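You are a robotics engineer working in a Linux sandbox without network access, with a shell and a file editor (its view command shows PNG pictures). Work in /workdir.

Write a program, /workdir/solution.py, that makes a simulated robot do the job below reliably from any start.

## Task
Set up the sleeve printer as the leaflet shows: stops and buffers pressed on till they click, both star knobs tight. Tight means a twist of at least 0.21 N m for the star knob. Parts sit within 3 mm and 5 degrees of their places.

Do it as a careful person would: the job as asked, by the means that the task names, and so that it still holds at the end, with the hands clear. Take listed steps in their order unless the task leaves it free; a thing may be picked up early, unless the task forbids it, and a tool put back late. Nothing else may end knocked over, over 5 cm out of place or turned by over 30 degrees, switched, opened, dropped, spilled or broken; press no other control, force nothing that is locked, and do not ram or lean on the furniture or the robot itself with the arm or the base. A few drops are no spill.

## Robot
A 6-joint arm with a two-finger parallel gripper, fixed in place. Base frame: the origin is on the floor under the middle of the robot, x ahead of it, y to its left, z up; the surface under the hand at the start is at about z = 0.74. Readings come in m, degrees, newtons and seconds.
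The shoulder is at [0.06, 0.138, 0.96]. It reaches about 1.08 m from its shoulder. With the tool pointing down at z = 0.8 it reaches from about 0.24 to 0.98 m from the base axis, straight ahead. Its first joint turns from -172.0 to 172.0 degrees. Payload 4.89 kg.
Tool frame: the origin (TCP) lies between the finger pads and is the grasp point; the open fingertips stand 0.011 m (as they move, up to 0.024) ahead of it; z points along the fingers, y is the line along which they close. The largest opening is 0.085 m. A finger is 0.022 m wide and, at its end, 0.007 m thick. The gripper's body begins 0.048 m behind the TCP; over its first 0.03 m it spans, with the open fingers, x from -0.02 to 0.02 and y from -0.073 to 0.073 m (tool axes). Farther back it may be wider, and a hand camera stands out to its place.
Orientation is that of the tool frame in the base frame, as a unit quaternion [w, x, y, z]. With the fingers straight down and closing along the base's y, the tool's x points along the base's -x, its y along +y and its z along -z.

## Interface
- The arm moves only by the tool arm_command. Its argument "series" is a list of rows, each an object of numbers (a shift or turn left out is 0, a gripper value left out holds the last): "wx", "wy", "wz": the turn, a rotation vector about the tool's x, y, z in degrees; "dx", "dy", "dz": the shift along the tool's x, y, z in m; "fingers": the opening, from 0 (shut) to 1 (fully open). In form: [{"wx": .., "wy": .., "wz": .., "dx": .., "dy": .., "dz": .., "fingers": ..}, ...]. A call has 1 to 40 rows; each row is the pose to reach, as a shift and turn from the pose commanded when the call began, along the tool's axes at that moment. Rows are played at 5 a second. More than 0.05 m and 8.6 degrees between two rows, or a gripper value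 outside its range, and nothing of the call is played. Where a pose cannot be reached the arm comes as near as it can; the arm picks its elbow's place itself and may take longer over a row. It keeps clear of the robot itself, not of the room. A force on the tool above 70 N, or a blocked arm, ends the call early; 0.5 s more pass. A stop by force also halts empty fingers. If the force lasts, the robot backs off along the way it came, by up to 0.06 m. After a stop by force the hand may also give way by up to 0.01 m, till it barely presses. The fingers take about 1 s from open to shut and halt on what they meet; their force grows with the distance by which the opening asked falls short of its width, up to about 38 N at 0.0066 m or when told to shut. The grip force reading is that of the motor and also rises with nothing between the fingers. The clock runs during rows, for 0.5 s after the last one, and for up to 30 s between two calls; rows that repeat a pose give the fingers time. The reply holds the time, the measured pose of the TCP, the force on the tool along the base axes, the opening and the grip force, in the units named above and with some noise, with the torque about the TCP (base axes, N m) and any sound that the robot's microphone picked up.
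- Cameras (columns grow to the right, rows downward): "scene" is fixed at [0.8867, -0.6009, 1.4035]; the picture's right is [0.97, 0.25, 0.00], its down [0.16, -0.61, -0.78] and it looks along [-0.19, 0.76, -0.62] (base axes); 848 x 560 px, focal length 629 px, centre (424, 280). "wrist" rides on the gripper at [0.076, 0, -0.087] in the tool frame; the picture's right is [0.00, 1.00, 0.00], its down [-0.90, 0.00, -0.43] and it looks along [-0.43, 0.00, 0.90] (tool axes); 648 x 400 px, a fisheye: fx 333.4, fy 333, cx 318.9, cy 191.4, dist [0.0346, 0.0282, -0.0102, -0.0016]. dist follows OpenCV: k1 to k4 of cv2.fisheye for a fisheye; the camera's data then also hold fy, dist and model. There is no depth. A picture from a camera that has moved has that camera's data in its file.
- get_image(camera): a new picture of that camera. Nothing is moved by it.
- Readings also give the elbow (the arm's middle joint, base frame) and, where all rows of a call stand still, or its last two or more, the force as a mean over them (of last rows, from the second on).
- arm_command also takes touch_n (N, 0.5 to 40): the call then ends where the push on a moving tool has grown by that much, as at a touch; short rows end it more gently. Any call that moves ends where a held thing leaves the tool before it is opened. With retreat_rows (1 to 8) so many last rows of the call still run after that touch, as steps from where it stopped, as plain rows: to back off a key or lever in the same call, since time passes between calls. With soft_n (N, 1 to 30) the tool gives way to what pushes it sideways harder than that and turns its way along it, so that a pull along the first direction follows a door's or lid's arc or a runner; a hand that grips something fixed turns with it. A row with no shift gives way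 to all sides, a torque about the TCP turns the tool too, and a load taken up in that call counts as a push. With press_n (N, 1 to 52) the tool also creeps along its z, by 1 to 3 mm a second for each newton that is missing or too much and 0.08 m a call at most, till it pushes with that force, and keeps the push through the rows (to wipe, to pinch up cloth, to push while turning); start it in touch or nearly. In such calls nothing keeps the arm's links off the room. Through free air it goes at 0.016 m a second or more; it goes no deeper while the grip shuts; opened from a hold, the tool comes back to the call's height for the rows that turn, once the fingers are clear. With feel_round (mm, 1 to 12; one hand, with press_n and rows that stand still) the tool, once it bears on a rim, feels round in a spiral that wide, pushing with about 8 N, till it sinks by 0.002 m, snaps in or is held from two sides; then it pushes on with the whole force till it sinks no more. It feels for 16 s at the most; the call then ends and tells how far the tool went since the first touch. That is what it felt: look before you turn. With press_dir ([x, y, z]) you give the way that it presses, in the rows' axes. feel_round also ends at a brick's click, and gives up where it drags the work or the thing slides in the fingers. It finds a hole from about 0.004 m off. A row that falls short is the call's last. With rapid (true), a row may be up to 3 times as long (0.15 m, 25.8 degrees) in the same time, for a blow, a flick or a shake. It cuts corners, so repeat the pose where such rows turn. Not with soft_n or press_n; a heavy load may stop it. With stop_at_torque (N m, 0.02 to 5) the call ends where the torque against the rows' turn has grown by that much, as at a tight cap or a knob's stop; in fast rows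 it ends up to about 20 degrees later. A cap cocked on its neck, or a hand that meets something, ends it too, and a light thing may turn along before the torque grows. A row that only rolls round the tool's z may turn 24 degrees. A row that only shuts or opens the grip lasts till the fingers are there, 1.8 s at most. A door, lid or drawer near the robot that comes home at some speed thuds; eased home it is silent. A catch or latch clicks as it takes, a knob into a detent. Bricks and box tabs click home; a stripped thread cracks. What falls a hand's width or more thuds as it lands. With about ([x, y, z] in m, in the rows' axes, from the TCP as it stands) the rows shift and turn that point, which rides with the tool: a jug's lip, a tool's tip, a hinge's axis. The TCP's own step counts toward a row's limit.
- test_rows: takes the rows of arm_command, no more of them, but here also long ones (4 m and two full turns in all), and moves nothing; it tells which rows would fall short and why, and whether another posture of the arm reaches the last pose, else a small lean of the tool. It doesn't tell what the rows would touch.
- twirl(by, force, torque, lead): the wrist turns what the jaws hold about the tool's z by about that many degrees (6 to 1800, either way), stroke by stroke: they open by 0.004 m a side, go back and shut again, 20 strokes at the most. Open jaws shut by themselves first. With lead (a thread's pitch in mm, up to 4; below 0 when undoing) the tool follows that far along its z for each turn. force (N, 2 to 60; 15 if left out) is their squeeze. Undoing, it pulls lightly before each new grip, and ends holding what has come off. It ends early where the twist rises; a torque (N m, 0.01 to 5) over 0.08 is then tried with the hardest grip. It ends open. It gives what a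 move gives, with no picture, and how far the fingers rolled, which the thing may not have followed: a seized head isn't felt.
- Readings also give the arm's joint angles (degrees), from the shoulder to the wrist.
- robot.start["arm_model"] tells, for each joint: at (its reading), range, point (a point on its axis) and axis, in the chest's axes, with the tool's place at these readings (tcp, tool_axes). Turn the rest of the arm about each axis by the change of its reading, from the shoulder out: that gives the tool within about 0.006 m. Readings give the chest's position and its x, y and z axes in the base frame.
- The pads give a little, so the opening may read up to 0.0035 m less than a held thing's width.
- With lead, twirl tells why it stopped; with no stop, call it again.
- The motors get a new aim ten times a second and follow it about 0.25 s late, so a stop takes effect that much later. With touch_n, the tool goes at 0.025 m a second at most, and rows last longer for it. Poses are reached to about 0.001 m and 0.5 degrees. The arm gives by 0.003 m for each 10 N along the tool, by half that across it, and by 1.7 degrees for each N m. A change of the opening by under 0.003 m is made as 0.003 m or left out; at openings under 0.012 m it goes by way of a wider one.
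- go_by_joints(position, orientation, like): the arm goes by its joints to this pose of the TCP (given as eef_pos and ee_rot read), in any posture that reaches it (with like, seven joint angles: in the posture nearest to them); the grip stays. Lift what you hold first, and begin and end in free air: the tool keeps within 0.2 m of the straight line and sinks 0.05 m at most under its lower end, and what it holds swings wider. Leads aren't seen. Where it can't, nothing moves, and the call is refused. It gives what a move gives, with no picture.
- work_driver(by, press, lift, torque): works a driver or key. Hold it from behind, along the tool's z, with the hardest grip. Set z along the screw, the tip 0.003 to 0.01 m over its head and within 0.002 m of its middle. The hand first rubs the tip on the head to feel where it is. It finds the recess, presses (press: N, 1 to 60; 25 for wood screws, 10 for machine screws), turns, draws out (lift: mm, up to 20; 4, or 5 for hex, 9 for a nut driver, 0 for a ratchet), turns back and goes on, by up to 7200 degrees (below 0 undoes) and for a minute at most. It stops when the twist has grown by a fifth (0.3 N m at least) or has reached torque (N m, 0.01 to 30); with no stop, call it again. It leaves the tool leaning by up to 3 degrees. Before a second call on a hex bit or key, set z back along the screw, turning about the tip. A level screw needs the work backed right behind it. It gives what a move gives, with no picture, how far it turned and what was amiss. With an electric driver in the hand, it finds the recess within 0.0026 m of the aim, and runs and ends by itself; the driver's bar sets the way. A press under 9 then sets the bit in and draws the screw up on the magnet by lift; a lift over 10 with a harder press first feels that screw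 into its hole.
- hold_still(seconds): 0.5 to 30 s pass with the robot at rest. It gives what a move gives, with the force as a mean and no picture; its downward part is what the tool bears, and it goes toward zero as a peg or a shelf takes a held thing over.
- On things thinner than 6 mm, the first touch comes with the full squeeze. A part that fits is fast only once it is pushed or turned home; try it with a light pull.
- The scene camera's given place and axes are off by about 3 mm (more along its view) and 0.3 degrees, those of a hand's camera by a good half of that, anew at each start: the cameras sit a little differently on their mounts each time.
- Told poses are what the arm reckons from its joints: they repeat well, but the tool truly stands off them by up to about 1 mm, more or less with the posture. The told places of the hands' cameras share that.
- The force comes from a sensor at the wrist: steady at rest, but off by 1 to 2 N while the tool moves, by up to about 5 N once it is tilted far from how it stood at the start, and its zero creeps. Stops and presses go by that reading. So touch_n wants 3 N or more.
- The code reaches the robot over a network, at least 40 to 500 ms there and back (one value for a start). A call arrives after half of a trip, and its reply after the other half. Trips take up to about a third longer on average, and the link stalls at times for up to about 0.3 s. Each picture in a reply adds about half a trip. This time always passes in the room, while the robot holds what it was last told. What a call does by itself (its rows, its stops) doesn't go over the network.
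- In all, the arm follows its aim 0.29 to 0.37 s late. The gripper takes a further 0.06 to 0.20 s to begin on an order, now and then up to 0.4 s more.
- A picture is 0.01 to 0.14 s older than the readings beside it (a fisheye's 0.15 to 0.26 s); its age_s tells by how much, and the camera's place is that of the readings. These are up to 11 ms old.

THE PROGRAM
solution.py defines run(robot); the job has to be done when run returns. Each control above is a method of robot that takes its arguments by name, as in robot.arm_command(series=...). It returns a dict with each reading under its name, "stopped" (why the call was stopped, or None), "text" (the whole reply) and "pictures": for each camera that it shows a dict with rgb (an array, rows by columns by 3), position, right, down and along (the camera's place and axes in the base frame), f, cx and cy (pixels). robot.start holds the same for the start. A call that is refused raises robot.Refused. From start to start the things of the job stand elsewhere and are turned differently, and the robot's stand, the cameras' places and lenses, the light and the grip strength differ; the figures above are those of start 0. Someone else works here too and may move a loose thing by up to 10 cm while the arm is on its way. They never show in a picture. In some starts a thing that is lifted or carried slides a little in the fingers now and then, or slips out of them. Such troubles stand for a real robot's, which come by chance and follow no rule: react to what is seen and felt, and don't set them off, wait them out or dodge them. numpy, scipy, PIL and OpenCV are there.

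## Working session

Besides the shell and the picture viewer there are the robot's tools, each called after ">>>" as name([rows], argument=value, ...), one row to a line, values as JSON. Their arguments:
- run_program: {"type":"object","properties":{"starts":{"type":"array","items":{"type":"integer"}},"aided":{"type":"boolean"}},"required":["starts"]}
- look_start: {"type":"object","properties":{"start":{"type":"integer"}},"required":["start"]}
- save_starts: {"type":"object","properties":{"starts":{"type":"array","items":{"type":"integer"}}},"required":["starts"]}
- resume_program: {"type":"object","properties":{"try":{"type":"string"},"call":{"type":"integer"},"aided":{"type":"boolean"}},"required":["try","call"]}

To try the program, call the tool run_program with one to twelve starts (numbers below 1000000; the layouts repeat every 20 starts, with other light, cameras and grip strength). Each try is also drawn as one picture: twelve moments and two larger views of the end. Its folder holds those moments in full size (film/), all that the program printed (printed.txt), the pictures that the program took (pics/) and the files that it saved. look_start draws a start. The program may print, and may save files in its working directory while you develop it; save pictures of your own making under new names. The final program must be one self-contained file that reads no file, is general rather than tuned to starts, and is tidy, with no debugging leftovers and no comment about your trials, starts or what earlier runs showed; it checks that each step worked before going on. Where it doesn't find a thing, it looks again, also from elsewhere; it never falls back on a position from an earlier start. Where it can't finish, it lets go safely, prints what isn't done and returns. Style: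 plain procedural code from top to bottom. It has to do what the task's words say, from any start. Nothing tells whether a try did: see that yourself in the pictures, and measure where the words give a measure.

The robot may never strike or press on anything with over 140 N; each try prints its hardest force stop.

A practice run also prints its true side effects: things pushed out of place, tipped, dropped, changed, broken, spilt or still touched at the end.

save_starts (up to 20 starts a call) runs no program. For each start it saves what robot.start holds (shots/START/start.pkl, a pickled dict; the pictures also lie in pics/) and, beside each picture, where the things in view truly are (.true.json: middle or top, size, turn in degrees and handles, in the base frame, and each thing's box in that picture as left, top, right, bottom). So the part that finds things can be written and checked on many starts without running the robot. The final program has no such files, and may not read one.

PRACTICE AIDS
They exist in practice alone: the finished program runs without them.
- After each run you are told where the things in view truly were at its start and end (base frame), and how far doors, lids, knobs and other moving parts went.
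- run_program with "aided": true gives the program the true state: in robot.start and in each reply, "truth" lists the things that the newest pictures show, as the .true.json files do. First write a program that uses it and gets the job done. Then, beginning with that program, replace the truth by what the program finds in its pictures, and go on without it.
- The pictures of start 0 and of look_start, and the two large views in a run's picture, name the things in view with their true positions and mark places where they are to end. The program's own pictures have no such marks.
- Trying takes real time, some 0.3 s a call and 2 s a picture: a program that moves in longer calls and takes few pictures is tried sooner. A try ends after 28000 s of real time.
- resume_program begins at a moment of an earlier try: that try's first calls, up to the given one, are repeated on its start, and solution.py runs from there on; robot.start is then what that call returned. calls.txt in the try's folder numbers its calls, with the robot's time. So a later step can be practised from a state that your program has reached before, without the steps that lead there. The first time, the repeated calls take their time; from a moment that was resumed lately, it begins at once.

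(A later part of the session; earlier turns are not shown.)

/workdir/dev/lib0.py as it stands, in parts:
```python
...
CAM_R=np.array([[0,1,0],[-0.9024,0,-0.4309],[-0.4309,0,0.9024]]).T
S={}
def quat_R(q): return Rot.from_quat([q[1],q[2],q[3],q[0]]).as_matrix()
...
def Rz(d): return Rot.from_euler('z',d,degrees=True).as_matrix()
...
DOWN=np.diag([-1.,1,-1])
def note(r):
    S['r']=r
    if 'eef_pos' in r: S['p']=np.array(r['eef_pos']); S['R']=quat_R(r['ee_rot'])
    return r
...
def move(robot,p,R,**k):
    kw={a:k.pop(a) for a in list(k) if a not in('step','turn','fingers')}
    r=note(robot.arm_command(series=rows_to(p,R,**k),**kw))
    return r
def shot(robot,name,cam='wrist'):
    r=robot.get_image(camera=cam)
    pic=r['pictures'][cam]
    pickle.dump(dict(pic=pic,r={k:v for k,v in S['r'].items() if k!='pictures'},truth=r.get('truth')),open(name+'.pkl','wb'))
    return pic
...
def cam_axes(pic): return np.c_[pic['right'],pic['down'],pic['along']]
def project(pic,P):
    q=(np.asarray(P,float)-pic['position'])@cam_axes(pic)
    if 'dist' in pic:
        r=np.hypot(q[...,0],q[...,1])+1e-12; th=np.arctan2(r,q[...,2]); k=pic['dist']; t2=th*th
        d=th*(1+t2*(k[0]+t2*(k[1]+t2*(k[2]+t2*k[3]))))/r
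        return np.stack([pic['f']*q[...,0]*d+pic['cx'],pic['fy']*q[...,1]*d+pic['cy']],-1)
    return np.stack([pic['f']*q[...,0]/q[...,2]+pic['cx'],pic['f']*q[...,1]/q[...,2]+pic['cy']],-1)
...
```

View /workdir/v/a.png

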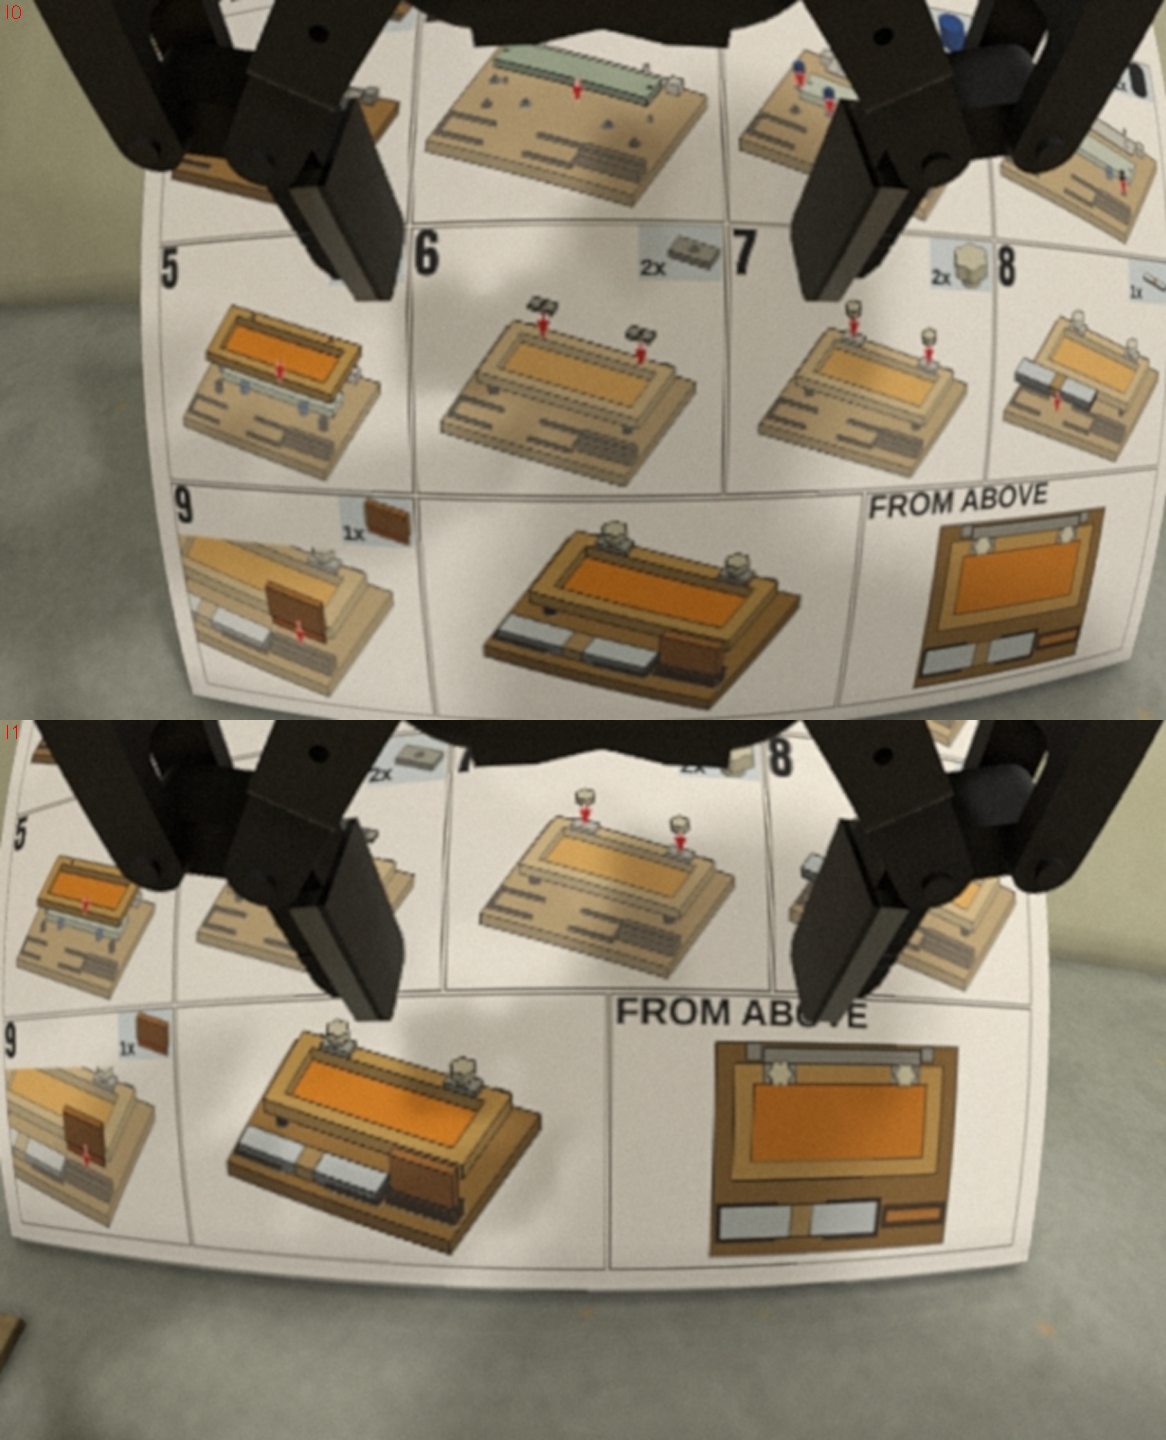

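View /workdir/v/b.png

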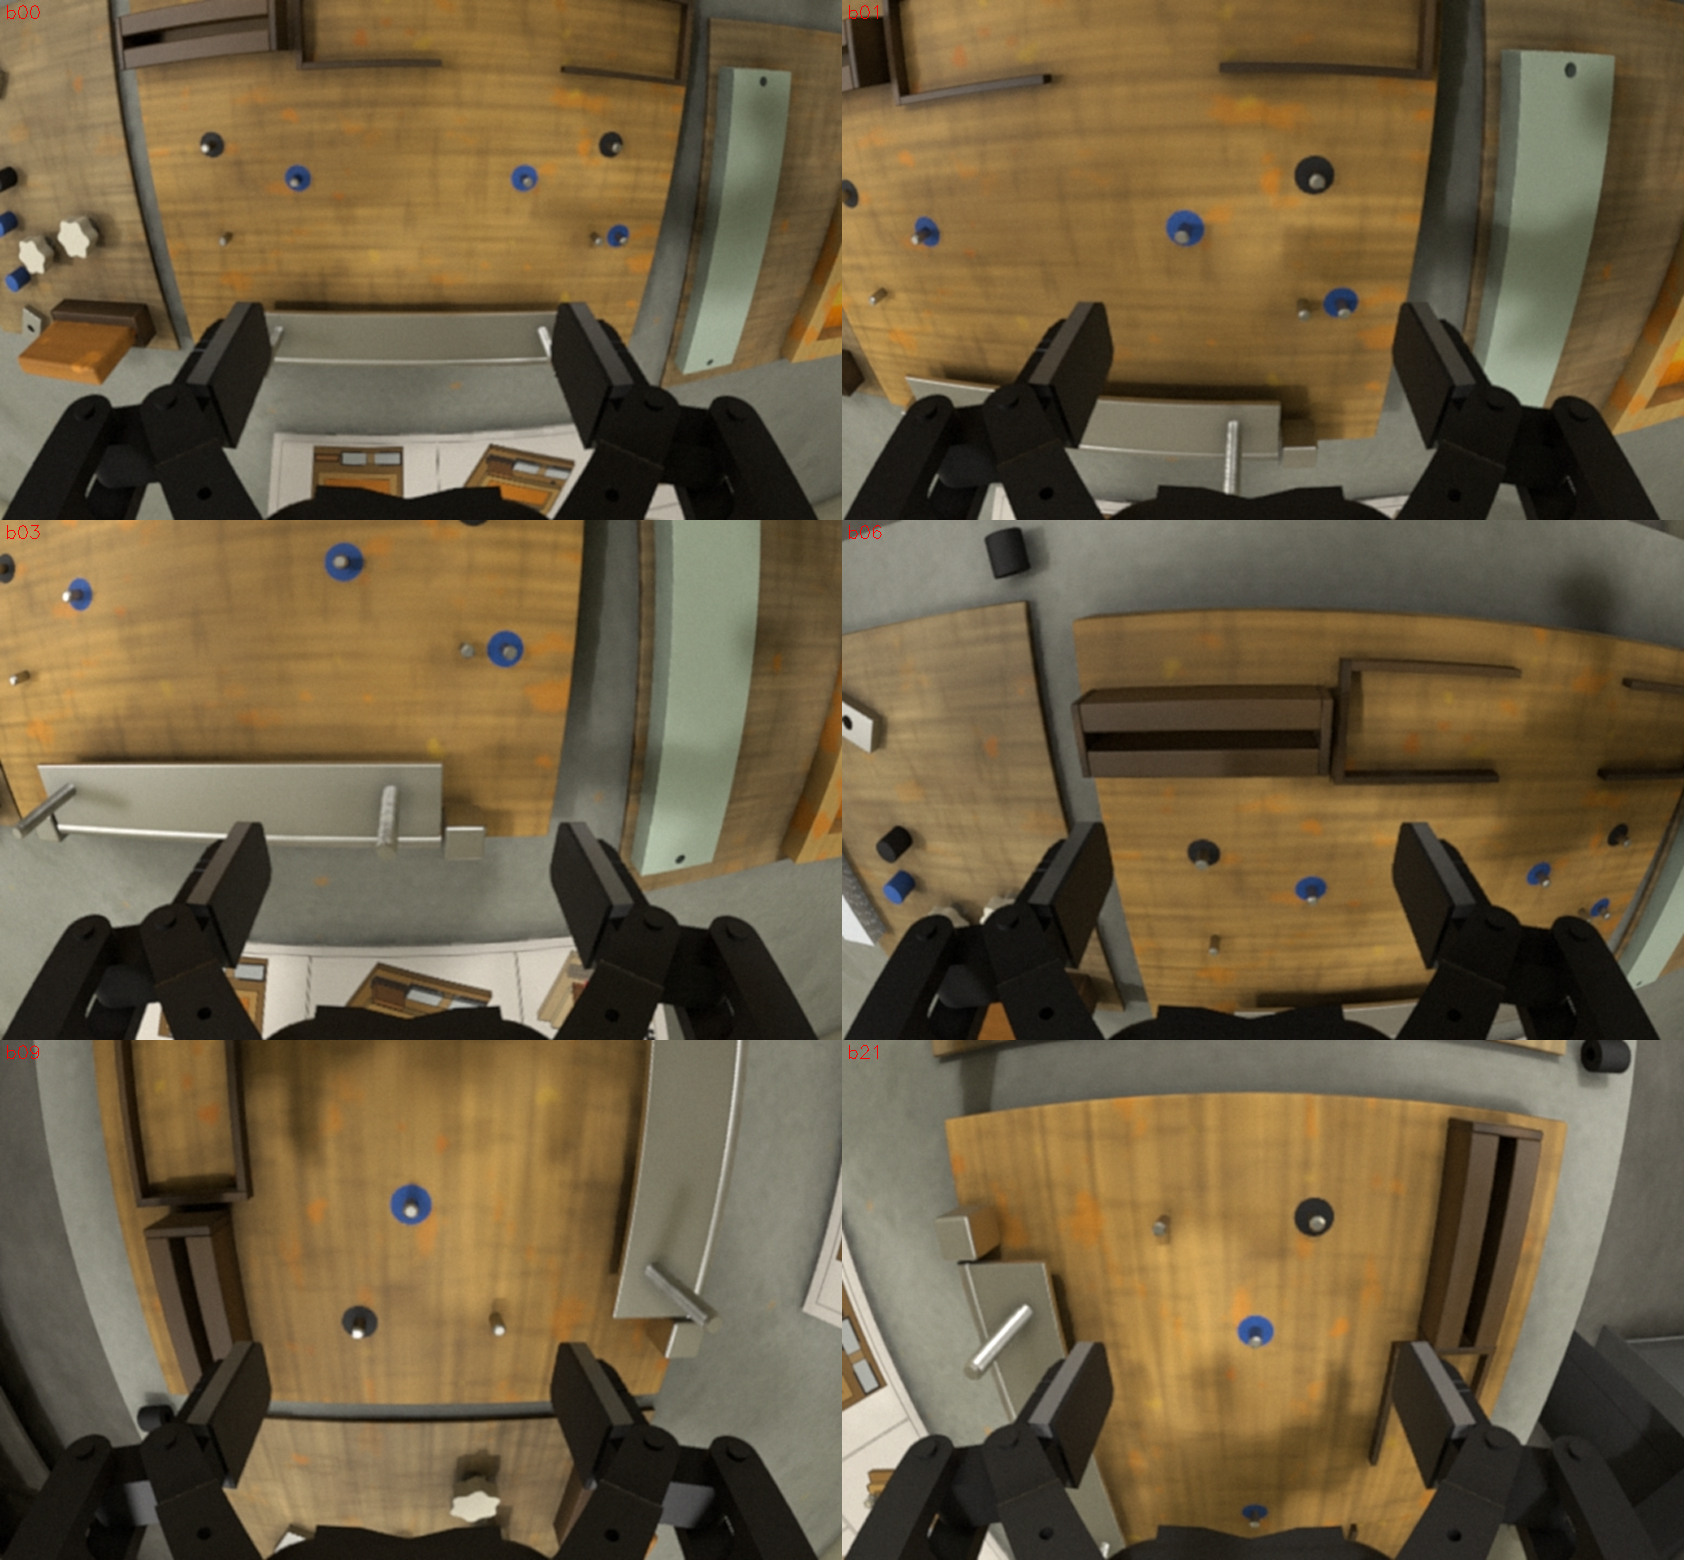

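```bash
cd /workdir; cat > dev/geo1.py <<'EOF'
import sys; sys.path.insert(0,'dev')
from lib0 import *
from scipy.optimize import least_squares
from scipy import ndimage as ndi
import glob
D=[pickle.load(open(f,'rb')) for f in sorted(glob.glob('runs/003_start0/b*.pkl'))]
B=np.array([0.605,0.216,0]); RB=Rz(-45)
def ortho(pic,O,R,xs,ys):
    X,Y=np.meshgrid(xs,ys); P=O+X[...,None]*R[:,0]+Y[...,None]*R[:,1]
    uv=project(pic,P).astype(np.float32)
    return cv2.remap(pic['rgb'],uv[...,0],uv[...,1],cv2.INTER_CUBIC)
if __name__=='__main__':
    xs=np.arange(-0.19,0.19,0.0005); ys=np.arange(0.16,-0.16,-0.0005)
    ims=[ortho(D[i]['pic'],B+[0,0,0.762],RB,xs,ys) for i in (0,7,14,19)]
    cv2.imwrite('v/a.png',np.vstack([np.hstack(ims[:2]),np.hstack(ims[2:])])[:,:,::-1])
    # camera in the tool frame
    for d in D[:26:3]:
        R=quat_R(d['r']['ee_rot']); p=np.array(d['r']['eef_pos'])
        print((R.T@(d['pic']['position']-p)).round(4), Rot.from_matrix(CAM_R.T@R.T@cam_axes(d['pic'])).as_rotvec(degrees=True).round(2), d['r']['ee_rot'], d['r']['force'])
EOF
python3 dev/geo1.py
```

```text
[ 0.0764  0.0002 -0.0863] [-0.02 -0.01  0.05] [0.0, -0.383, 0.924, 0.001] [0.0, -0.7, 0.5]
[ 0.0765  0.0002 -0.0866] [ 0.06 -0.05  0.07] [0.0, -0.383, 0.924, 0.002] [0.4, 0.3, 0.6]
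[ 0.0763  0.0001 -0.0865] [ 0.   -0.03  0.09] [0.001, -0.379, 0.925, -0.001] [0.2, -0.1, 0.0]
[ 0.0757 -0.001  -0.0863] [0.05 0.02 0.11] [0.0, 0.385, 0.923, -0.001] [-0.4, 0.4, 0.6]
[ 0.0753 -0.0009 -0.0862] [ 0.12 -0.01  0.16] [0.004, 0.381, 0.925, -0.001] [0.4, 0.0, -0.1]
[ 0.075  -0.0001 -0.0863] [ 0.1  -0.11  0.06] [0.001, 0.925, 0.38, 0.0] [0.0, -0.3, 0.5]
[ 0.0751 -0.0002 -0.0864] [ 0.03 -0.02  0.09] [0.001, 0.925, 0.381, 0.0] [-0.2, -0.2, 0.8]
[ 0.0754  0.0012 -0.0862] [ 0.   -0.1   0.07] [-0.001, 0.925, -0.381, 0.0] [-0.2, -0.3, 0.5]
[ 0.0752  0.0007 -0.0863] [ 0.12 -0.12  0.07] [-0.001, 0.925, -0.381, 0.0] [-0.4, -0.6, 0.9]
```

View /workdir/v/a.png

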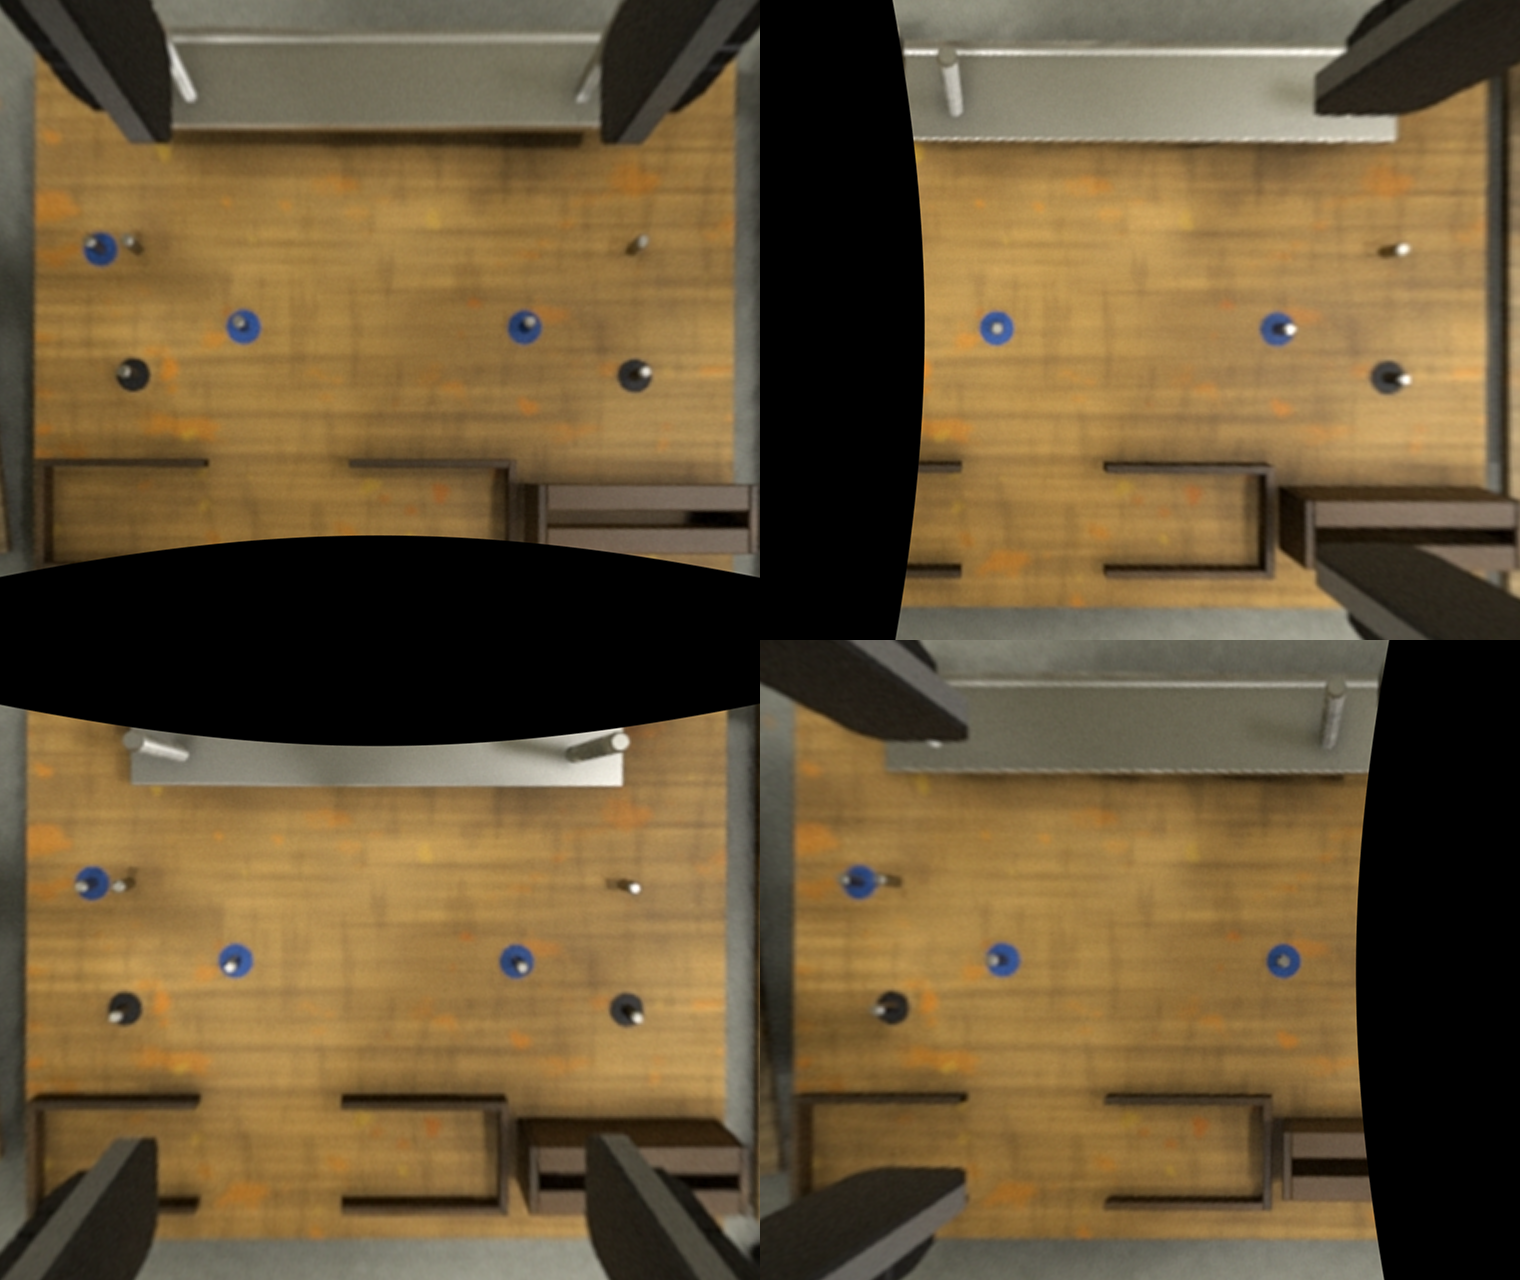

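```bash
cd /workdir; cat > dev/geo2.py <<'EOF'
import sys; sys.path.insert(0,'dev')
from geo1 import *
np.set_printoptions(suppress=True,linewidth=200)
A=[];y=[]
for d in D:
    R=quat_R(d['r']['ee_rot']); p=np.array(d['r']['eef_pos'])
    A.append(np.c_[R,np.eye(3)[:,:2]]); y.append(d['pic']['position']-p)
x=np.linalg.lstsq(np.vstack(A),np.concatenate(y),rcond=None)[0]; print(x*1000); print(((np.vstack(A)@x-np.concatenate(y))*1000).reshape(-1,3).round(2).T)
M=np.array([[-0.142,0.035,0],[-0.07,-0.003,0],[0.07,-0.003,0],[-0.125,-0.027,0],[0.125,-0.027,0]])
def disc(pic,c):
    img=pic['rgb'].astype(np.float32); W=img[...,0]+0.3*img[...,1]-0.8*img[...,2]
    c=c.copy()
    for it,span in enumerate((0.0065,0.004,0.002,0.002)):
        a=np.linspace(0,2*np.pi,48,endpoint=False); n=np.c_[np.cos(a),np.sin(a),0*a]
        s=np.arange(-span,span,0.0001)
        uv=project(pic,c+n[:,None]*(0.008+s)[None,:,None])
        if uv[...,0].min()<2 or uv[...,0].max()>645 or uv[...,1].min()<2 or uv[...,1].max()>397: return None
        v=ndi.map_coordinates(W,[uv[...,1],uv[...,0]],order=1)
        g=ndi.gaussian_filter1d(v,4,axis=1,order=1,mode='nearest'); k=g.argmax(1); st=g.max(1)
        f=least_squares(lambda x:(n[:,:2]@x[:2]+x[2]-s[k]*1000),[0,0,0],loss='cauchy',f_scale=0.2)
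        c[:2]+=f.x[:2]/1000
    inl=np.abs(f.fun)<0.35
    if inl.mean()<0.7 or abs(f.x[2])>0.8: return None
    return project(pic,c),f.x[2]
obs=[]
for i,d in enumerate(D):
    for j,m in enumerate(M):
        o=disc(d['pic'],B+RB@m+[0,0,0.762])
        if o: obs.append((i,j,o[0],o[1]))
print(len(obs),np.mean([o[3] for o in obs]))
def fixed(pic,x):
    C=cam_axes(pic); C2=C@Rot.from_rotvec(x[3:6]).as_matrix(); q=dict(pic)
    q['position']=pic['position']+C@x[:3]; q['right'],q['down'],q['along']=C2.T
    return q
def res(x):
    P=x[6:].reshape(-1,3)
    return np.concatenate([project(fixed(D[i]['pic'],x),P[j])-uv for i,j,uv,_ in obs])
f=least_squares(res,np.r_[np.zeros(6),(B+M@RB.T+[0,0,0.762]).ravel()],loss='soft_l1',f_scale=0.3,x_scale=0.001)
print(f.x[:3]*1000,np.degrees(f.x[3:6])); print(((f.x[6:].reshape(-1,3)-B)@RB*1000).round(2))
r=f.fun.reshape(-1,2); print(np.sqrt((r**2).mean(0)))
for i in range(len(D)):
    print(i,[ (o[1],tuple(r[k].round(2).tolist())) for k,o in enumerate(obs) if o[0]==i])
pickle.dump(f.x,open('dev/cal003.pkl','wb'))
EOF
python3 dev/geo2.py
```

```text
[ 75.58176825   0.04641616 -86.36005706  -0.7377229   -0.55854399]
[[-0.02 -0.02 -0.46  0.04  0.1  -0.12 -0.15  0.1   0.1   0.08  0.31  0.19 -0.23 -0.05 -0.03 -0.22 -0.03  0.01 -0.21  0.32  0.22  0.22 -0.08 -0.22  0.02  0.12]
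 [-0.06 -0.35  0.08 -0.02 -0.04  0.12 -0.06  0.17 -0.13  0.14 -0.04 -0.09  0.33 -0.08  0.07 -0.3  -0.03  0.25 -0.4   0.35  0.22  0.12  0.12 -0.09 -0.38  0.12]
 [ 0.1  -0.1   0.01 -0.26 -0.1  -0.1  -0.12 -0.1   0.    0.1  -0.14  0.1   0.14 -0.08  0.04  0.1  -0.06  0.2   0.    0.15  0.    0.2  -0.04 -0.06  0.1  -0.1 ]]
91 0.40692539654458576
[1.25689498 1.31917468 0.56029888] [-0.06534591  0.15879974 -0.10787455]
[[-141.57   36.64  763.22]
 [ -70.09   -1.91  763.15]
 [  69.93   -1.95  763.09]
 [-125.1   -25.87  763.14]
 [ 124.92  -25.94  762.96]]
[0.19014888 0.199111  ]
0 [(0, (-0.08, 0.06)), (1, (-0.03, -0.04)), (2, (0.03, -0.14)), (3, (-0.04, 0.1)), (4, (-0.15, -0.19))]
1 [(0, (-0.28, -0.38)), (1, (-0.12, -0.48)), (2, (-0.06, -0.36)), (3, (-0.32, -0.34))]
2 [(1, (-0.21, -0.28)), (2, (-0.1, -0.5)), (3, (-0.22, -0.27)), (4, (0.09, -0.54))]
3 [(0, (0.17, 0.11)), (1, (0.13, 0.0)), (2, (0.04, -0.04))]
4 [(1, (0.13, 0.26)), (2, (0.0, 0.09)), (3, (0.13, 0.26))]
5 [(0, (-0.0, 0.16)), (1, (0.18, 0.22)), (2, (0.09, 0.09)), (3, (0.03, 0.28)), (4, (0.21, 0.05))]
6 [(1, (-0.25, -0.09)), (2, (-0.04, 0.0)), (3, (-0.39, 0.05)), (4, (0.07, -0.04))]
7 [(1, (0.46, 0.04)), (2, (0.39, 0.2)), (4, (0.36, 0.07))]
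8 [(0, (0.25, 0.26)), (1, (0.26, 0.22)), (2, (0.36, 0.09)), (3, (0.3, 0.19))]
9 [(2, (-0.11, -0.0)), (4, (0.01, 0.08))]
10 [(0, (-0.06, -0.1)), (1, (-0.04, -0.05)), (2, (0.11, -0.16)), (3, (-0.16, -0.16))]
11 [(2, (0.21, -0.03)), (4, (0.29, 0.07))]
12 [(0, (0.03, -0.34)), (1, (0.05, -0.09)), (2, (-0.02, -0.17)), (3, (-0.03, -0.26))]
13 [(2, (-0.0, 0.23)), (4, (0.1, -0.04))]
14 [(0, (0.02, 0.0)), (1, (0.1, 0.11)), (2, (0.04, 0.07)), (3, (-0.02, 0.2)), (4, (0.1, 0.16))]
15 [(0, (0.02, 0.13)), (1, (0.15, 0.31)), (2, (0.1, 0.3)), (3, (0.17, 0.32)), (4, (-0.03, 0.2))]
16 [(1, (-0.33, 0.27)), (2, (-0.17, 0.08)), (3, (-0.32, 0.07)), (4, (-0.11, 0.03))]
17 [(1, (-0.36, -0.23)), (2, (-0.08, -0.16)), (3, (-0.47, -0.12))]
18 [(1, (-0.36, 0.04)), (2, (-0.11, 0.08)), (4, (0.01, 0.12))]
19 [(0, (0.06, 0.07)), (1, (0.08, -0.02)), (2, (-0.09, -0.09)), (3, (0.03, -0.06))]
20 [(0, (-0.1, -0.22)), (1, (-0.18, -0.12)), (3, (-0.13, -0.14))]
21 [(1, (-0.05, -0.21)), (2, (-0.24, -0.18)), (4, (-0.46, -0.18))]
22 [(0, (0.08, 0.3)), (1, (0.0, 0.27)), (3, (-0.02, 0.28))]
23 [(1, (0.35, -0.16)), (2, (0.31, 0.17)), (4, (0.09, 0.07))]
24 [(0, (0.11, -0.09)), (1, (0.13, -0.34)), (3, (0.21, -0.16))]
25 [(1, (-0.04, -0.02)), (2, (-0.14, 0.17)), (4, (-0.11, 0.06))]
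```

```bash
cd /workdir; cat > dev/fit0.py <<'EOF'
import sys; sys.path.insert(0,'/workdir/dev')
from lib0 import *
from scipy.optimize import least_squares
from scipy import ndimage as ndi
np.set_printoptions(suppress=True,linewidth=200)
def fixed(pic,x):
    C=cam_axes(pic); C2=C@Rot.from_rotvec(x[3:6]).as_matrix(); q=dict(pic)
    q['position']=pic['position']+C@x[:3]; q['right'],q['down'],q['along']=C2.T
    return q
def seg(a,b,n=12):
    a=np.array(a,float);b=np.array(b,float); t=(np.arange(n)+.5)/n
    return a+t[:,None]*(b-a), np.tile((b-a)/np.linalg.norm(b-a),(n,1))
def circ(c,r,n=24):
    a=np.arange(n)*2*np.pi/n
    return np.array(c)+r*np.c_[np.cos(a),np.sin(a),0*a], np.c_[-np.sin(a),np.cos(a),0*a]
def cat(*L): return np.vstack([l[0] for l in L]),np.vstack([l[1] for l in L])
FING=np.zeros((400,648),np.uint8)
cv2.fillPoly(FING,[np.array([[0,400],[45,295],[110,290],[175,225],[210,225],[215,265],[190,350],[250,368],[400,368],[445,350],[418,265],[425,225],[460,225],[525,290],[590,295],[648,380],[648,400]])],1)
def meas(pic,P,T,reach,thr=4):
    uv=project(pic,P); t=project(pic,P+T*1e-4)-uv; t/=np.linalg.norm(t,axis=1,keepdims=True)+1e-12
    n=np.c_[t[:,1],-t[:,0]]; s=np.arange(-reach-1,reach+1.01,0.25)
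    q=(uv[:,None]+n[:,None]*s[None,:,None]).astype(np.float32)
    v=cv2.remap(pic['rgb'].astype(np.float32),q[...,0],q[...,1],cv2.INTER_CUBIC)
    g=np.linalg.norm(ndi.gaussian_filter1d(v,2.5,axis=1,order=1,mode='nearest'),axis=2)*4
    k=g[:,4:-4].argmax(1)+4; i=np.arange(len(k)); a,b,c=g[i,k-1],g[i,k],g[i,k+1]
    ok=(b>thr)&(b>=a)&(b>=c)
    off=s[k]+0.25*0.5*(a-c)/np.minimum(a-2*b+c,-1e-9)
    H,W=pic['rgb'].shape[:2]
    ok&=(uv[:,0]>reach+2)&(uv[:,0]<W-reach-3)&(uv[:,1]>reach+2)&(uv[:,1]<H-reach-3)
    if 'dist' in pic: ok&=FING[np.clip(uv[:,1],0,399).astype(int),np.clip(uv[:,0],0,647).astype(int)]==0
    return uv+n*np.where(ok,off,0)[:,None],n,ok
def fit(model,x0,pics,reaches=(6,4,2,2)):
    x=np.array(x0,float)
    for reach in reaches:
        P,T=model(x); M=[meas(p,P,T,reach) for p in pics]
        def res(y):
            P,_=model(y)
            return np.concatenate([((project(p,P)-e)*n).sum(1)[ok] for p,(e,n,ok) in zip(pics,M)]+[(y-x)*0.02])
        f=least_squares(res,x,loss='cauchy',f_scale=max(0.4,reach/5)); x=f.x
    return x,len(f.fun),np.median(np.abs(f.fun))
EOF
cat > dev/geo3.py <<'EOF'
from fit0 import *
import glob
cal=pickle.load(open('dev/cal003.pkl','rb'))
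pics=[fixed(pickle.load(open(f,'rb'))['pic'],cal) for f in sorted(glob.glob('runs/003_start0/b*.pkl'))]
RB=Rz(-45); O=cal[6:].reshape(-1,3)[1:3].mean(0); O[2]=cal[6:].reshape(-1,3)[:,2].mean()
def W(PT): return O+PT[0]@RB.T/1000, PT[1]@RB.T
def c(name,x0,re=(4,3,2,1.5)):
    x,n,m=fit(lambda x:W(circ(x[:3],x[3])),x0,pics,re); print(name,x.round(2),n,round(m,2))
def rect(name,x0,re=(5,3,2,1.5)):
    def m(x):
        a,b,c,d,z=x
        return W(cat(seg([a,c,z],[b,c,z]),seg([b,c,z],[b,d,z],6),seg([b,d,z],[a,d,z]),seg([a,d,z],[a,c,z],6)))
    x,n,mm=fit(m,x0,pics,re); print(name,x.round(2),n,round(mm,2))
if __name__=='__main__':
    def orth(z,xr,yr,idx,res):
        xs=np.arange(*xr,res); ys=np.arange(yr[1],yr[0],-res); X,Y=np.meshgrid(xs,ys)
        P=O+np.stack([X,Y,0*X+z],-1)@RB.T/1000; out=[]
        for i in idx:
            uv=project(pics[i],P).astype(np.float32); out.append(cv2.remap(pics[i]['rgb'],uv[...,0],uv[...,1],cv2.INTER_CUBIC))
        return np.hstack(out)
    for z in (7,9,11):
        c('bedpin L',[-123,38.5,z,2.5]); c('bedpin R',[123,38.5,z,2.5]); c('pin',[70,0,z,2.5]); c('pin',[-125,-24,z,2.5])
    for z in (62,66,70):
        for y in (102,106):
            c('stud L',[-95,y,z,3],(7,4,2,1.5)); c('stud R',[95,y,z,3],(7,4,2,1.5))
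    rect('base',[-175,175,-138,142,0])
    for z in (18,22): rect('hinge',[-115,115,89,133,z])
    rect('holder out',[71,168,-117,-85,22]); rect('slot',[74,165,-105,-97,22])
    rect('cradle in',[-164,61,-117,-69,7],(3,2,1.5));rect('cradle out',[-168,65,-121,-65,7],(3,2,1.5))
    cv2.imwrite('v/a.png',np.vstack([orth(7,(-180,180),(-140,-50),[i],0.25) for i in (5,6,12,17)])[:,:,::-1])
EOF
PYTHONPATH=dev python3 dev/geo3.py
```

```text
Traceback (most recent call last):
  File "/workdir/dev/geo3.py", line 1, in <module>
    from fit0 import *
  File "/workdir/dev/fit0.py", line 2, in <module>
    from lib0 import *
  File "/workdir/dev/lib0.py", line 1, in <module>
    import numpy as np, cv2, pickle, os, sys, time
ModuleNotFoundError: No module named 'cv2'
```

View /workdir/v/a.png

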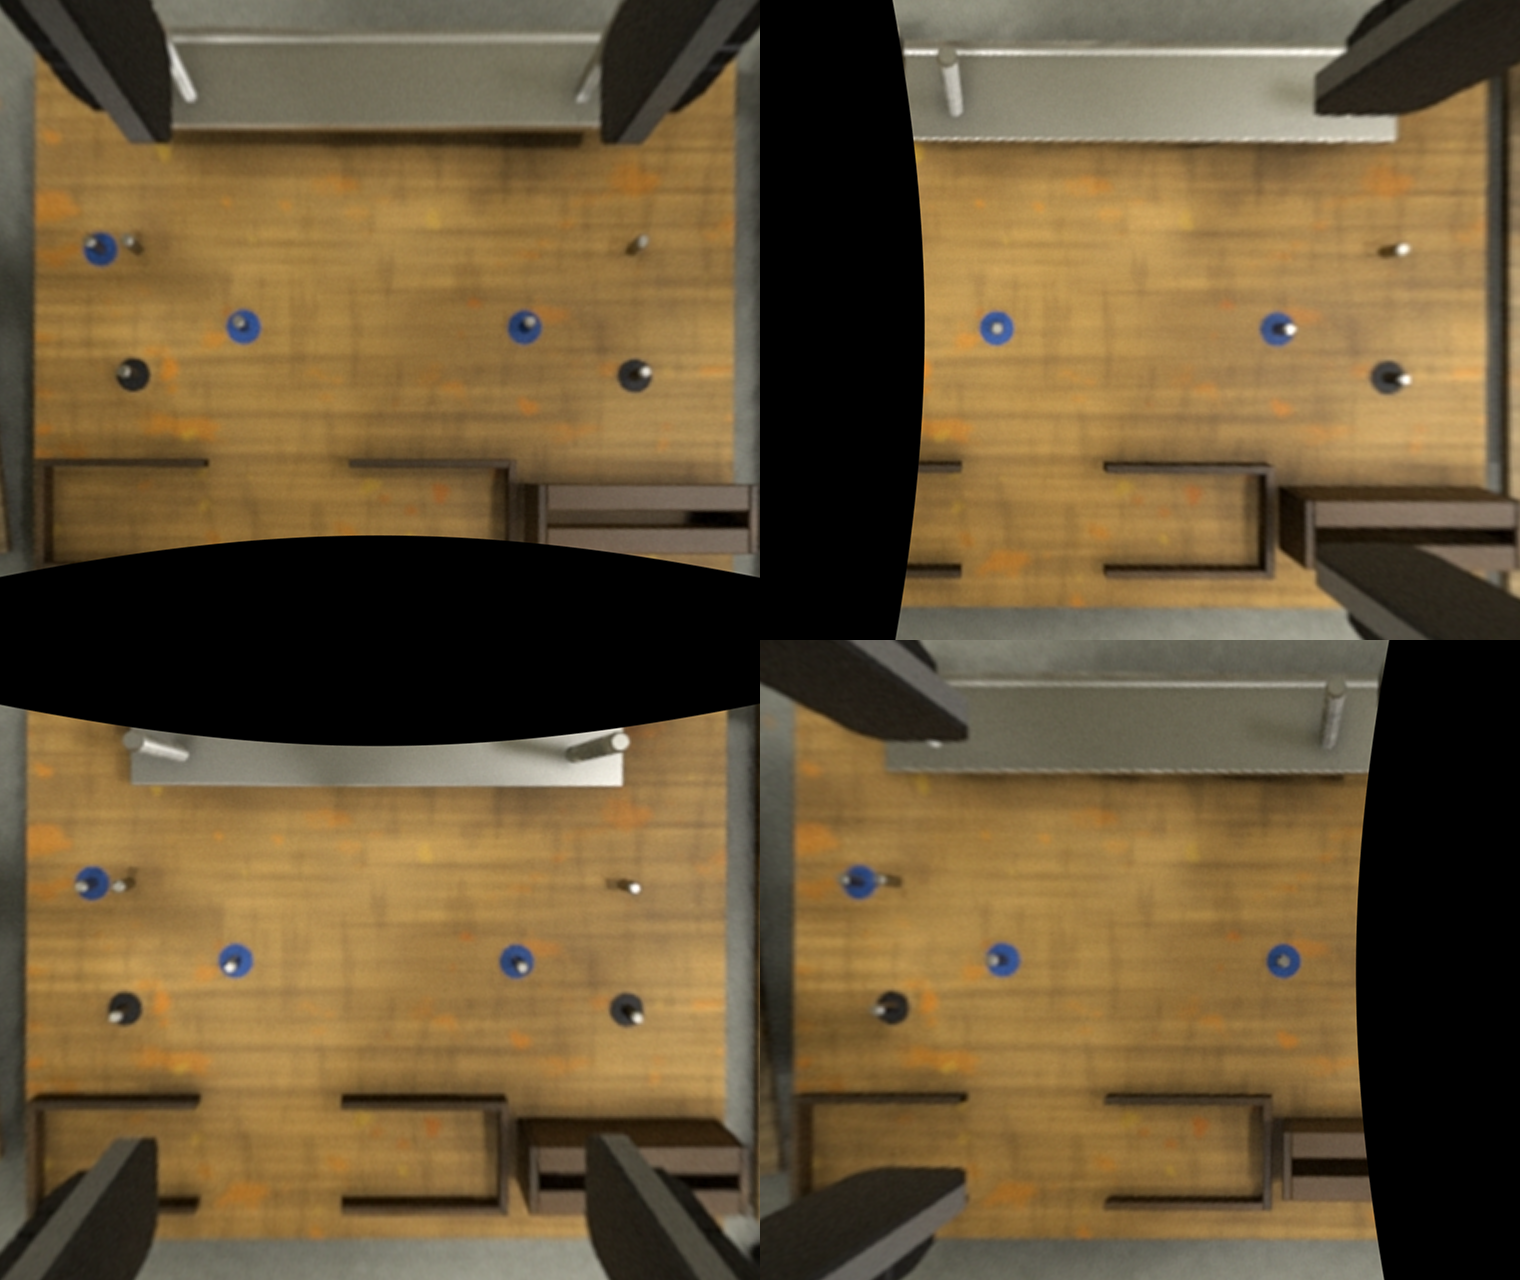

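```bash
cd /workdir; python3 dev/geo3.py
```

```text
bedpin L [-122.39   38.29    9.65    1.9 ] 332 0.44
bedpin R [123.53  38.23  10.32   2.14] 365 0.37
pin [70.51 -0.11  9.76  2.46] 472 0.52
pin [-124.92  -23.89    9.31    2.85] 387 0.37
bedpin L [-122.42   38.29    9.66    1.93] 335 0.46
bedpin R [123.53  38.23  10.32   2.14] 365 0.37
pin [70.52 -0.11  9.76  2.46] 472 0.52
pin [-124.92  -23.89    9.31    2.85] 388 0.37
bedpin L [-122.42   38.28    9.68    1.93] 336 0.46
bedpin R [123.52  38.23  10.36   2.15] 367 0.38
pin [70.51 -0.11  9.76  2.46] 473 0.53
pin [-124.92  -23.9     9.31    2.85] 388 0.37
stud L [-92.47 101.55  61.37   3.03] 155 0.71
stud R [ 93.82 100.42  62.37   1.29] 146 0.61
stud L [-95.55 108.05  58.6    3.01] 102 0.62
stud R [ 92.02 103.68  61.91   2.16] 106 0.61
stud L [-94.7  101.79  66.64   1.77] 128 0.52
stud R [ 94.58 101.92  62.33   0.76] 124 0.35
stud L [-93.88 106.11  66.06   3.38] 95 0.73
stud R [ 97.33 105.55  63.5    5.13] 87 0.64
stud L [-94.63 102.03  66.59   1.9 ] 124 0.56
stud R [ 94.09 100.17  70.78   3.7 ] 84 0.53
stud L [-95.41 105.32  68.03   3.53] 72 0.56
stud R [ 97.26 105.38  64.47   4.78] 77 0.55
base [-174.82  174.97 -139.28  139.69   -1.05] 383 0.25
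hinge [-112.85  113.16   86.5   128.13   19.79] 425 0.41
hinge [-112.89  113.16   86.55  132.48   19.68] 382 0.38
holder out [  70.22  166.05 -115.36  -89.46   22.59] 355 0.33
slot [  74.87  166.78 -109.39  -97.78   22.32] 408 0.27
cradle in [-164.48   60.57 -117.18  -69.99    7.29] 445 0.26
cradle out [-168.39   64.4  -120.84  -66.01    7.44] 442 0.33
```

```bash
cd /workdir; cat >> dev/lib0.py <<'EOF'
def err(p,R): return ((S['p']-p)*1000).round(1).tolist(), Rot.from_matrix(S['R']@R.T).as_rotvec(degrees=True).round(2).tolist()
def goto(robot,p,R,**k):
    r=move(robot,p,R,**k); return note(robot.hold_still(seconds=0.5))
EOF
cat dev/lib0.py > solution.py; cat >> solution.py <<'EOF'
def run(robot):
    note(robot.start)
    T={}
    for t in robot.start['truth']: T.setdefault(t['name'],[]).append(t)
    B=np.array(T['printer base'][0]['centre']); B[2]=0; RB=Rz(-45)
    t0=time.time()
    for (u,v,z,yaw) in [(0,0,0.90,45),(0.1,0.05,0.87,-45),(0.4,0,0.87,0)]:
        p=B+RB@[u,v,z]; R=Rz(yaw)@DOWN
        r=move(robot,p,R); print('move',r['t'],err(p,R))
        for i in range(2): note(robot.hold_still(seconds=0.5)); print('hold',err(p,R))
        for i in range(4): r=move(robot,p,R); print('corr',r['t'],err(p,R))
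        for i in range(4):
            p=p-[0,0,0.01]; r=note(robot.arm_command(series=[dict(dz=0.005),dict(dz=0.01)])); print('down',err(p,R))
        for i in range(3):
            r=note(robot.arm_command(series=[dict(dx=0.0003)])); print('dx',err(p,R))
        for i in range(3):
            r=note(robot.arm_command(series=[dict(wz=0.1)])); print('wz',err(p,R))
        move(robot,p+[0,0,0.08],R)
    print(time.time()-t0)
    k=0
    for (u,v,z,yaw) in [(0,0,0.9,45),(0,0,0.9,-45),(0,0,0.9,-135),(0,0,0.88,0),(0,0,0.88,90),(0,0,0.9,135),(-0.1,0.1,0.87,45),(0.1,0.1,0.87,45),(0.1,0.1,0.87,-45),(-0.1,0.1,0.87,-45),(-0.1,0.1,0.87,-135),(0.1,0.1,0.87,-135)]:
        if k==6: move(robot,S['p'],Rz(45)@DOWN)
        goto(robot,B+RB@[u,v,z],Rz(yaw)@DOWN); shot(robot,f'b{k:02d}'); k+=1
    move(robot,B+[0,0,0.95],DOWN)
    for name,j,dz,offs in [('printing bed',0,0.1,(-0.1,0.1)),('orange screen',0,0.11,(-0.1,0.1)),('clamp plate',0,0.06,(0,)),('star knob',0,0.06,(0,)),('star knob',1,0.06,(0,)),('register stop',0,0.06,(0,)),('rubber buffer',0,0.06,(0,)),('small squeegee',0,0.09,(0,))]:
        t=T[name][j]; c=np.array(t['centre']); k=0
        move(robot,c+[0,0,0.17],DOWN)
        for o in offs:
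          for yaw in (-100,-10,80):
            R=Rz(yaw)@DOWN
            goto(robot,c+Rz(t['yaw'])@[o,0,dz]-R[:,0]*0.01,R); shot(robot,f'{name.split()[-1]}{j}_{k}'); k+=1
        move(robot,S['p']+[0,0,0.08],DOWN)
    move(robot,[0.7,-0.15,1.1],DOWN)
    for i,yaw in enumerate((0,90)):
        goto(robot,[0.7,-0.15,1.1],Rz(yaw)@DOWN); shot(robot,f'hand{i}','scene')
    for f in (0.8,0.6,0.4,0.2,0.0):
        note(robot.arm_command(series=[dict(fingers=f)])); note(robot.hold_still(seconds=0.5)); print(f,S['r']['width'],S['r']['grip_force']); shot(robot,f'f{int(f*10)}')
    shot(robot,f'hand2','scene')
    print(time.time()-t0)
EOF
```

```text
(no output)
```

>>> run_program(starts=[11], aided=true)

```text
start 11: the program ran to its end; ended at 368 s after 221 calls; force stops 0; side effects: none; picture: runs/004_start11/film.png
truly, at the start (base frame, m): printer base middle [0.64, 0.18, 0.765], turned -45.0 degrees; printing bed middle [0.478, 0.425, 0.755], turned 40.0 degrees; orange screen middle [0.298, 0.465, 0.757], turned -145.0 degrees; clamp plate middle [0.793, -0.011, 0.75], turned 31.0 degrees; clamp plate middle [0.88, -0.068, 0.75], turned 127.0 degrees; small squeegee middle [0.923, 0.074, 0.788], turned -45.0 degrees; blank sleeve pack middle [1.02, 0.009, 0.756], turned 55.0 degrees; register stop middle [0.786, -0.203, 0.749], turned -61.0 degrees; register stop middle [0.833, -0.089, 0.755], turned 33.0 degrees; register stop middle [0.862, -0.114, 0.755], turned 119.0 degrees; rubber buffer middle [0.673, -0.054, 0.749], turned -139.0 degrees; rubber buffer middle [0.781, -0.15, 0.756], turned -148.0 degrees; star knob middle [0.825, 0.1, 0.754], turned 48.0 degrees; star knob middle [0.88, 0.008, 0.758], turned 48.0 degrees
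truly, at the end (base frame, m): printer base middle [0.64, 0.18, 0.765], turned -45.0 degrees; printing bed middle [0.478, 0.425, 0.755], turned 40.0 degrees; orange screen middle [0.298, 0.465, 0.757], turned -145.0 degrees; clamp plate middle [0.793, -0.011, 0.75], turned 31.0 degrees; clamp plate middle [0.88, -0.068, 0.75], turned 127.0 degrees; small squeegee middle [0.923, 0.074, 0.788], turned -45.0 degrees; blank sleeve pack middle [1.02, 0.009, 0.756], turned 55.0 degrees; register stop middle [0.786, -0.203, 0.749], turned -61.0 degrees; register stop middle [0.833, -0.089, 0.755], turned 33.0 degrees; register stop middle [0.862, -0.114, 0.755], turned 119.0 degrees; rubber buffer middle [0.673, -0.054, 0.749], turned -139.0 degrees; rubber buffer middle [0.781, -0.15, 0.756], turned -148.0 degrees; star knob middle [0.825, 0.1, 0.754], turned 48.0 degrees; star knob middle [0.88, 0.008, 0.758], turned 48.0 degrees; press parts board middle [0.877, -0.049, 0.754], turned -45.0 degrees
truly, parts that move: hinge plate turns from 0 (shut) to 100 (open) degrees: -0 at the start, -0 to -0 on the way, -0 at the end
move 2.6 ([-0.6, 0.0, -0.1], [0.0, 0.0, 0.13])
hold ([-0.4, 0.1, 0.0], [0.04, -0.11, 0.13])
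hold ([-0.4, 0.1, 0.0], [0.04, -0.11, 0.13])
corr 6.4 ([0.4, -0.6, -0.4], [0.04, -0.11, 0.13])
corr 7.6 ([0.3, 0.2, -0.1], [-0.09, 0.21, -0.33])
corr 8.8 ([-0.5, 0.0, 0.0], [-0.09, 0.21, 0.18])
corr 9.9 ([0.4, 0.3, 0.4], [-0.02, -0.26, -0.33])
down ([0.3, 0.1, 0.7], [0.09, -0.21, -0.33])
down ([0.6, 0.2, 0.5], [-0.02, -0.26, -0.33])
down ([0.4, 0.3, 0.7], [-0.02, -0.26, -0.33])
down ([0.4, 0.2, 0.7], [-0.02, -0.26, -0.33])
dx ([0.3, 0.2, 0.7], [-0.02, -0.26, -0.33])
dx ([0.3, 0.2, 0.7], [-0.02, -0.26, -0.33])
dx ([-0.5, 0.1, 0.4], [-0.02, -0.26, -0.33])
wz ([-0.5, 0.1, 0.4], [-0.02, -0.26, -0.33])
wz ([-0.5, 0.1, 0.4], [-0.02, -0.26, -0.33])
wz ([-0.5, 0.1, 0.4], [-0.02, -0.26, -0.33])
move 27.1 ([0.6, 0.3, -0.1], [0.18, 0.42, 0.33])
hold ([0.2, 0.4, -0.1], [0.28, 0.38, 0.44])
hold ([0.2, 0.4, -0.1], [0.28, 0.38, 0.44])
corr 30.9 ([0.1, 0.4, -0.1], [-0.13, -0.32, -0.13])
corr 32.0 ([0.1, 0.5, -0.1], [-0.13, -0.32, -0.13])
corr 33.2 ([-0.7, -0.7, -0.1], [0.28, 0.38, -0.03])
corr 34.4 ([0.5, 0.5, -0.1], [-0.27, 0.24, -0.13])
down ([0.3, 0.5, 0.2], [-0.27, 0.24, -0.13])
down ([0.6, 0.4, 0.5], [-0.27, 0.24, -0.03])
down ([0.8, 0.8, 2.8], [0.19, -0.45, -0.03])
down ([2.4, 2.4, 9.2], [1.03, -1.42, -0.03])
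dx ([0.3, -0.7, 0.2], [-0.09, -0.21, -0.28])
dx ([0.3, -0.7, 0.2], [-0.09, -0.21, -0.28])
dx ([0.3, -0.7, 0.2], [-0.09, -0.21, -0.28])
wz ([0.3, -0.7, 0.2], [-0.09, -0.21, -0.28])
wz ([0.3, -0.7, 0.2], [-0.09, -0.21, -0.28])
wz ([0.3, -0.7, 0.2], [-0.09, -0.21, -0.28])
move 51.0 ([-0.5, 0.3, -0.9], [0.23, 0.0, -0.23])
hold ([-0.3, 0.5, -1.1], [0.23, 0.0, -0.23])
hold ([-0.3, 0.5, -1.1], [0.23, 0.0, -0.23])
corr 54.8 ([0.4, -0.6, 0.2], [0.11, 0.34, 0.34])
corr 56.0 ([-0.4, 0.6, 0.3], [-0.34, -0.11, -0.23])
corr 57.1 ([0.8, -0.1, -0.4], [0.23, 0.0, 0.23])
corr 58.3 ([-0.3, -0.6, -0.3], [0.23, -0.11, -0.23])
down ([-0.4, -0.2, -0.5], [0.23, 0.0, -0.23])
down ([-0.6, -0.2, 0.0], [0.23, 0.0, -0.23])
down ([-0.5, 0.1, -0.3], [0.23, 0.0, -0.23])
down ([-0.8, 0.1, 0.0], [0.23, 0.0, -0.23])
dx ([-0.7, 0.1, 0.1], [0.23, 0.0, -0.23])
dx ([-0.7, 0.1, 0.1], [0.23, 0.0, -0.23])
dx ([-1.5, 0.1, -0.2], [0.23, 0.0, -0.23])
wz ([-1.5, 0.1, -0.2], [0.23, 0.0, -0.23])
wz ([-1.5, 0.1, -0.2], [0.23, 0.0, -0.23])
wz ([-1.5, 0.1, -0.2], [0.23, 0.0, -0.23])
39.14873695373535
0.8 0.0684 0.1
0.6 0.0513 0.0
0.4 0.0345 0.1
0.2 0.0171 0.0
0.0 0.0 24.2
216.33832430839539
```

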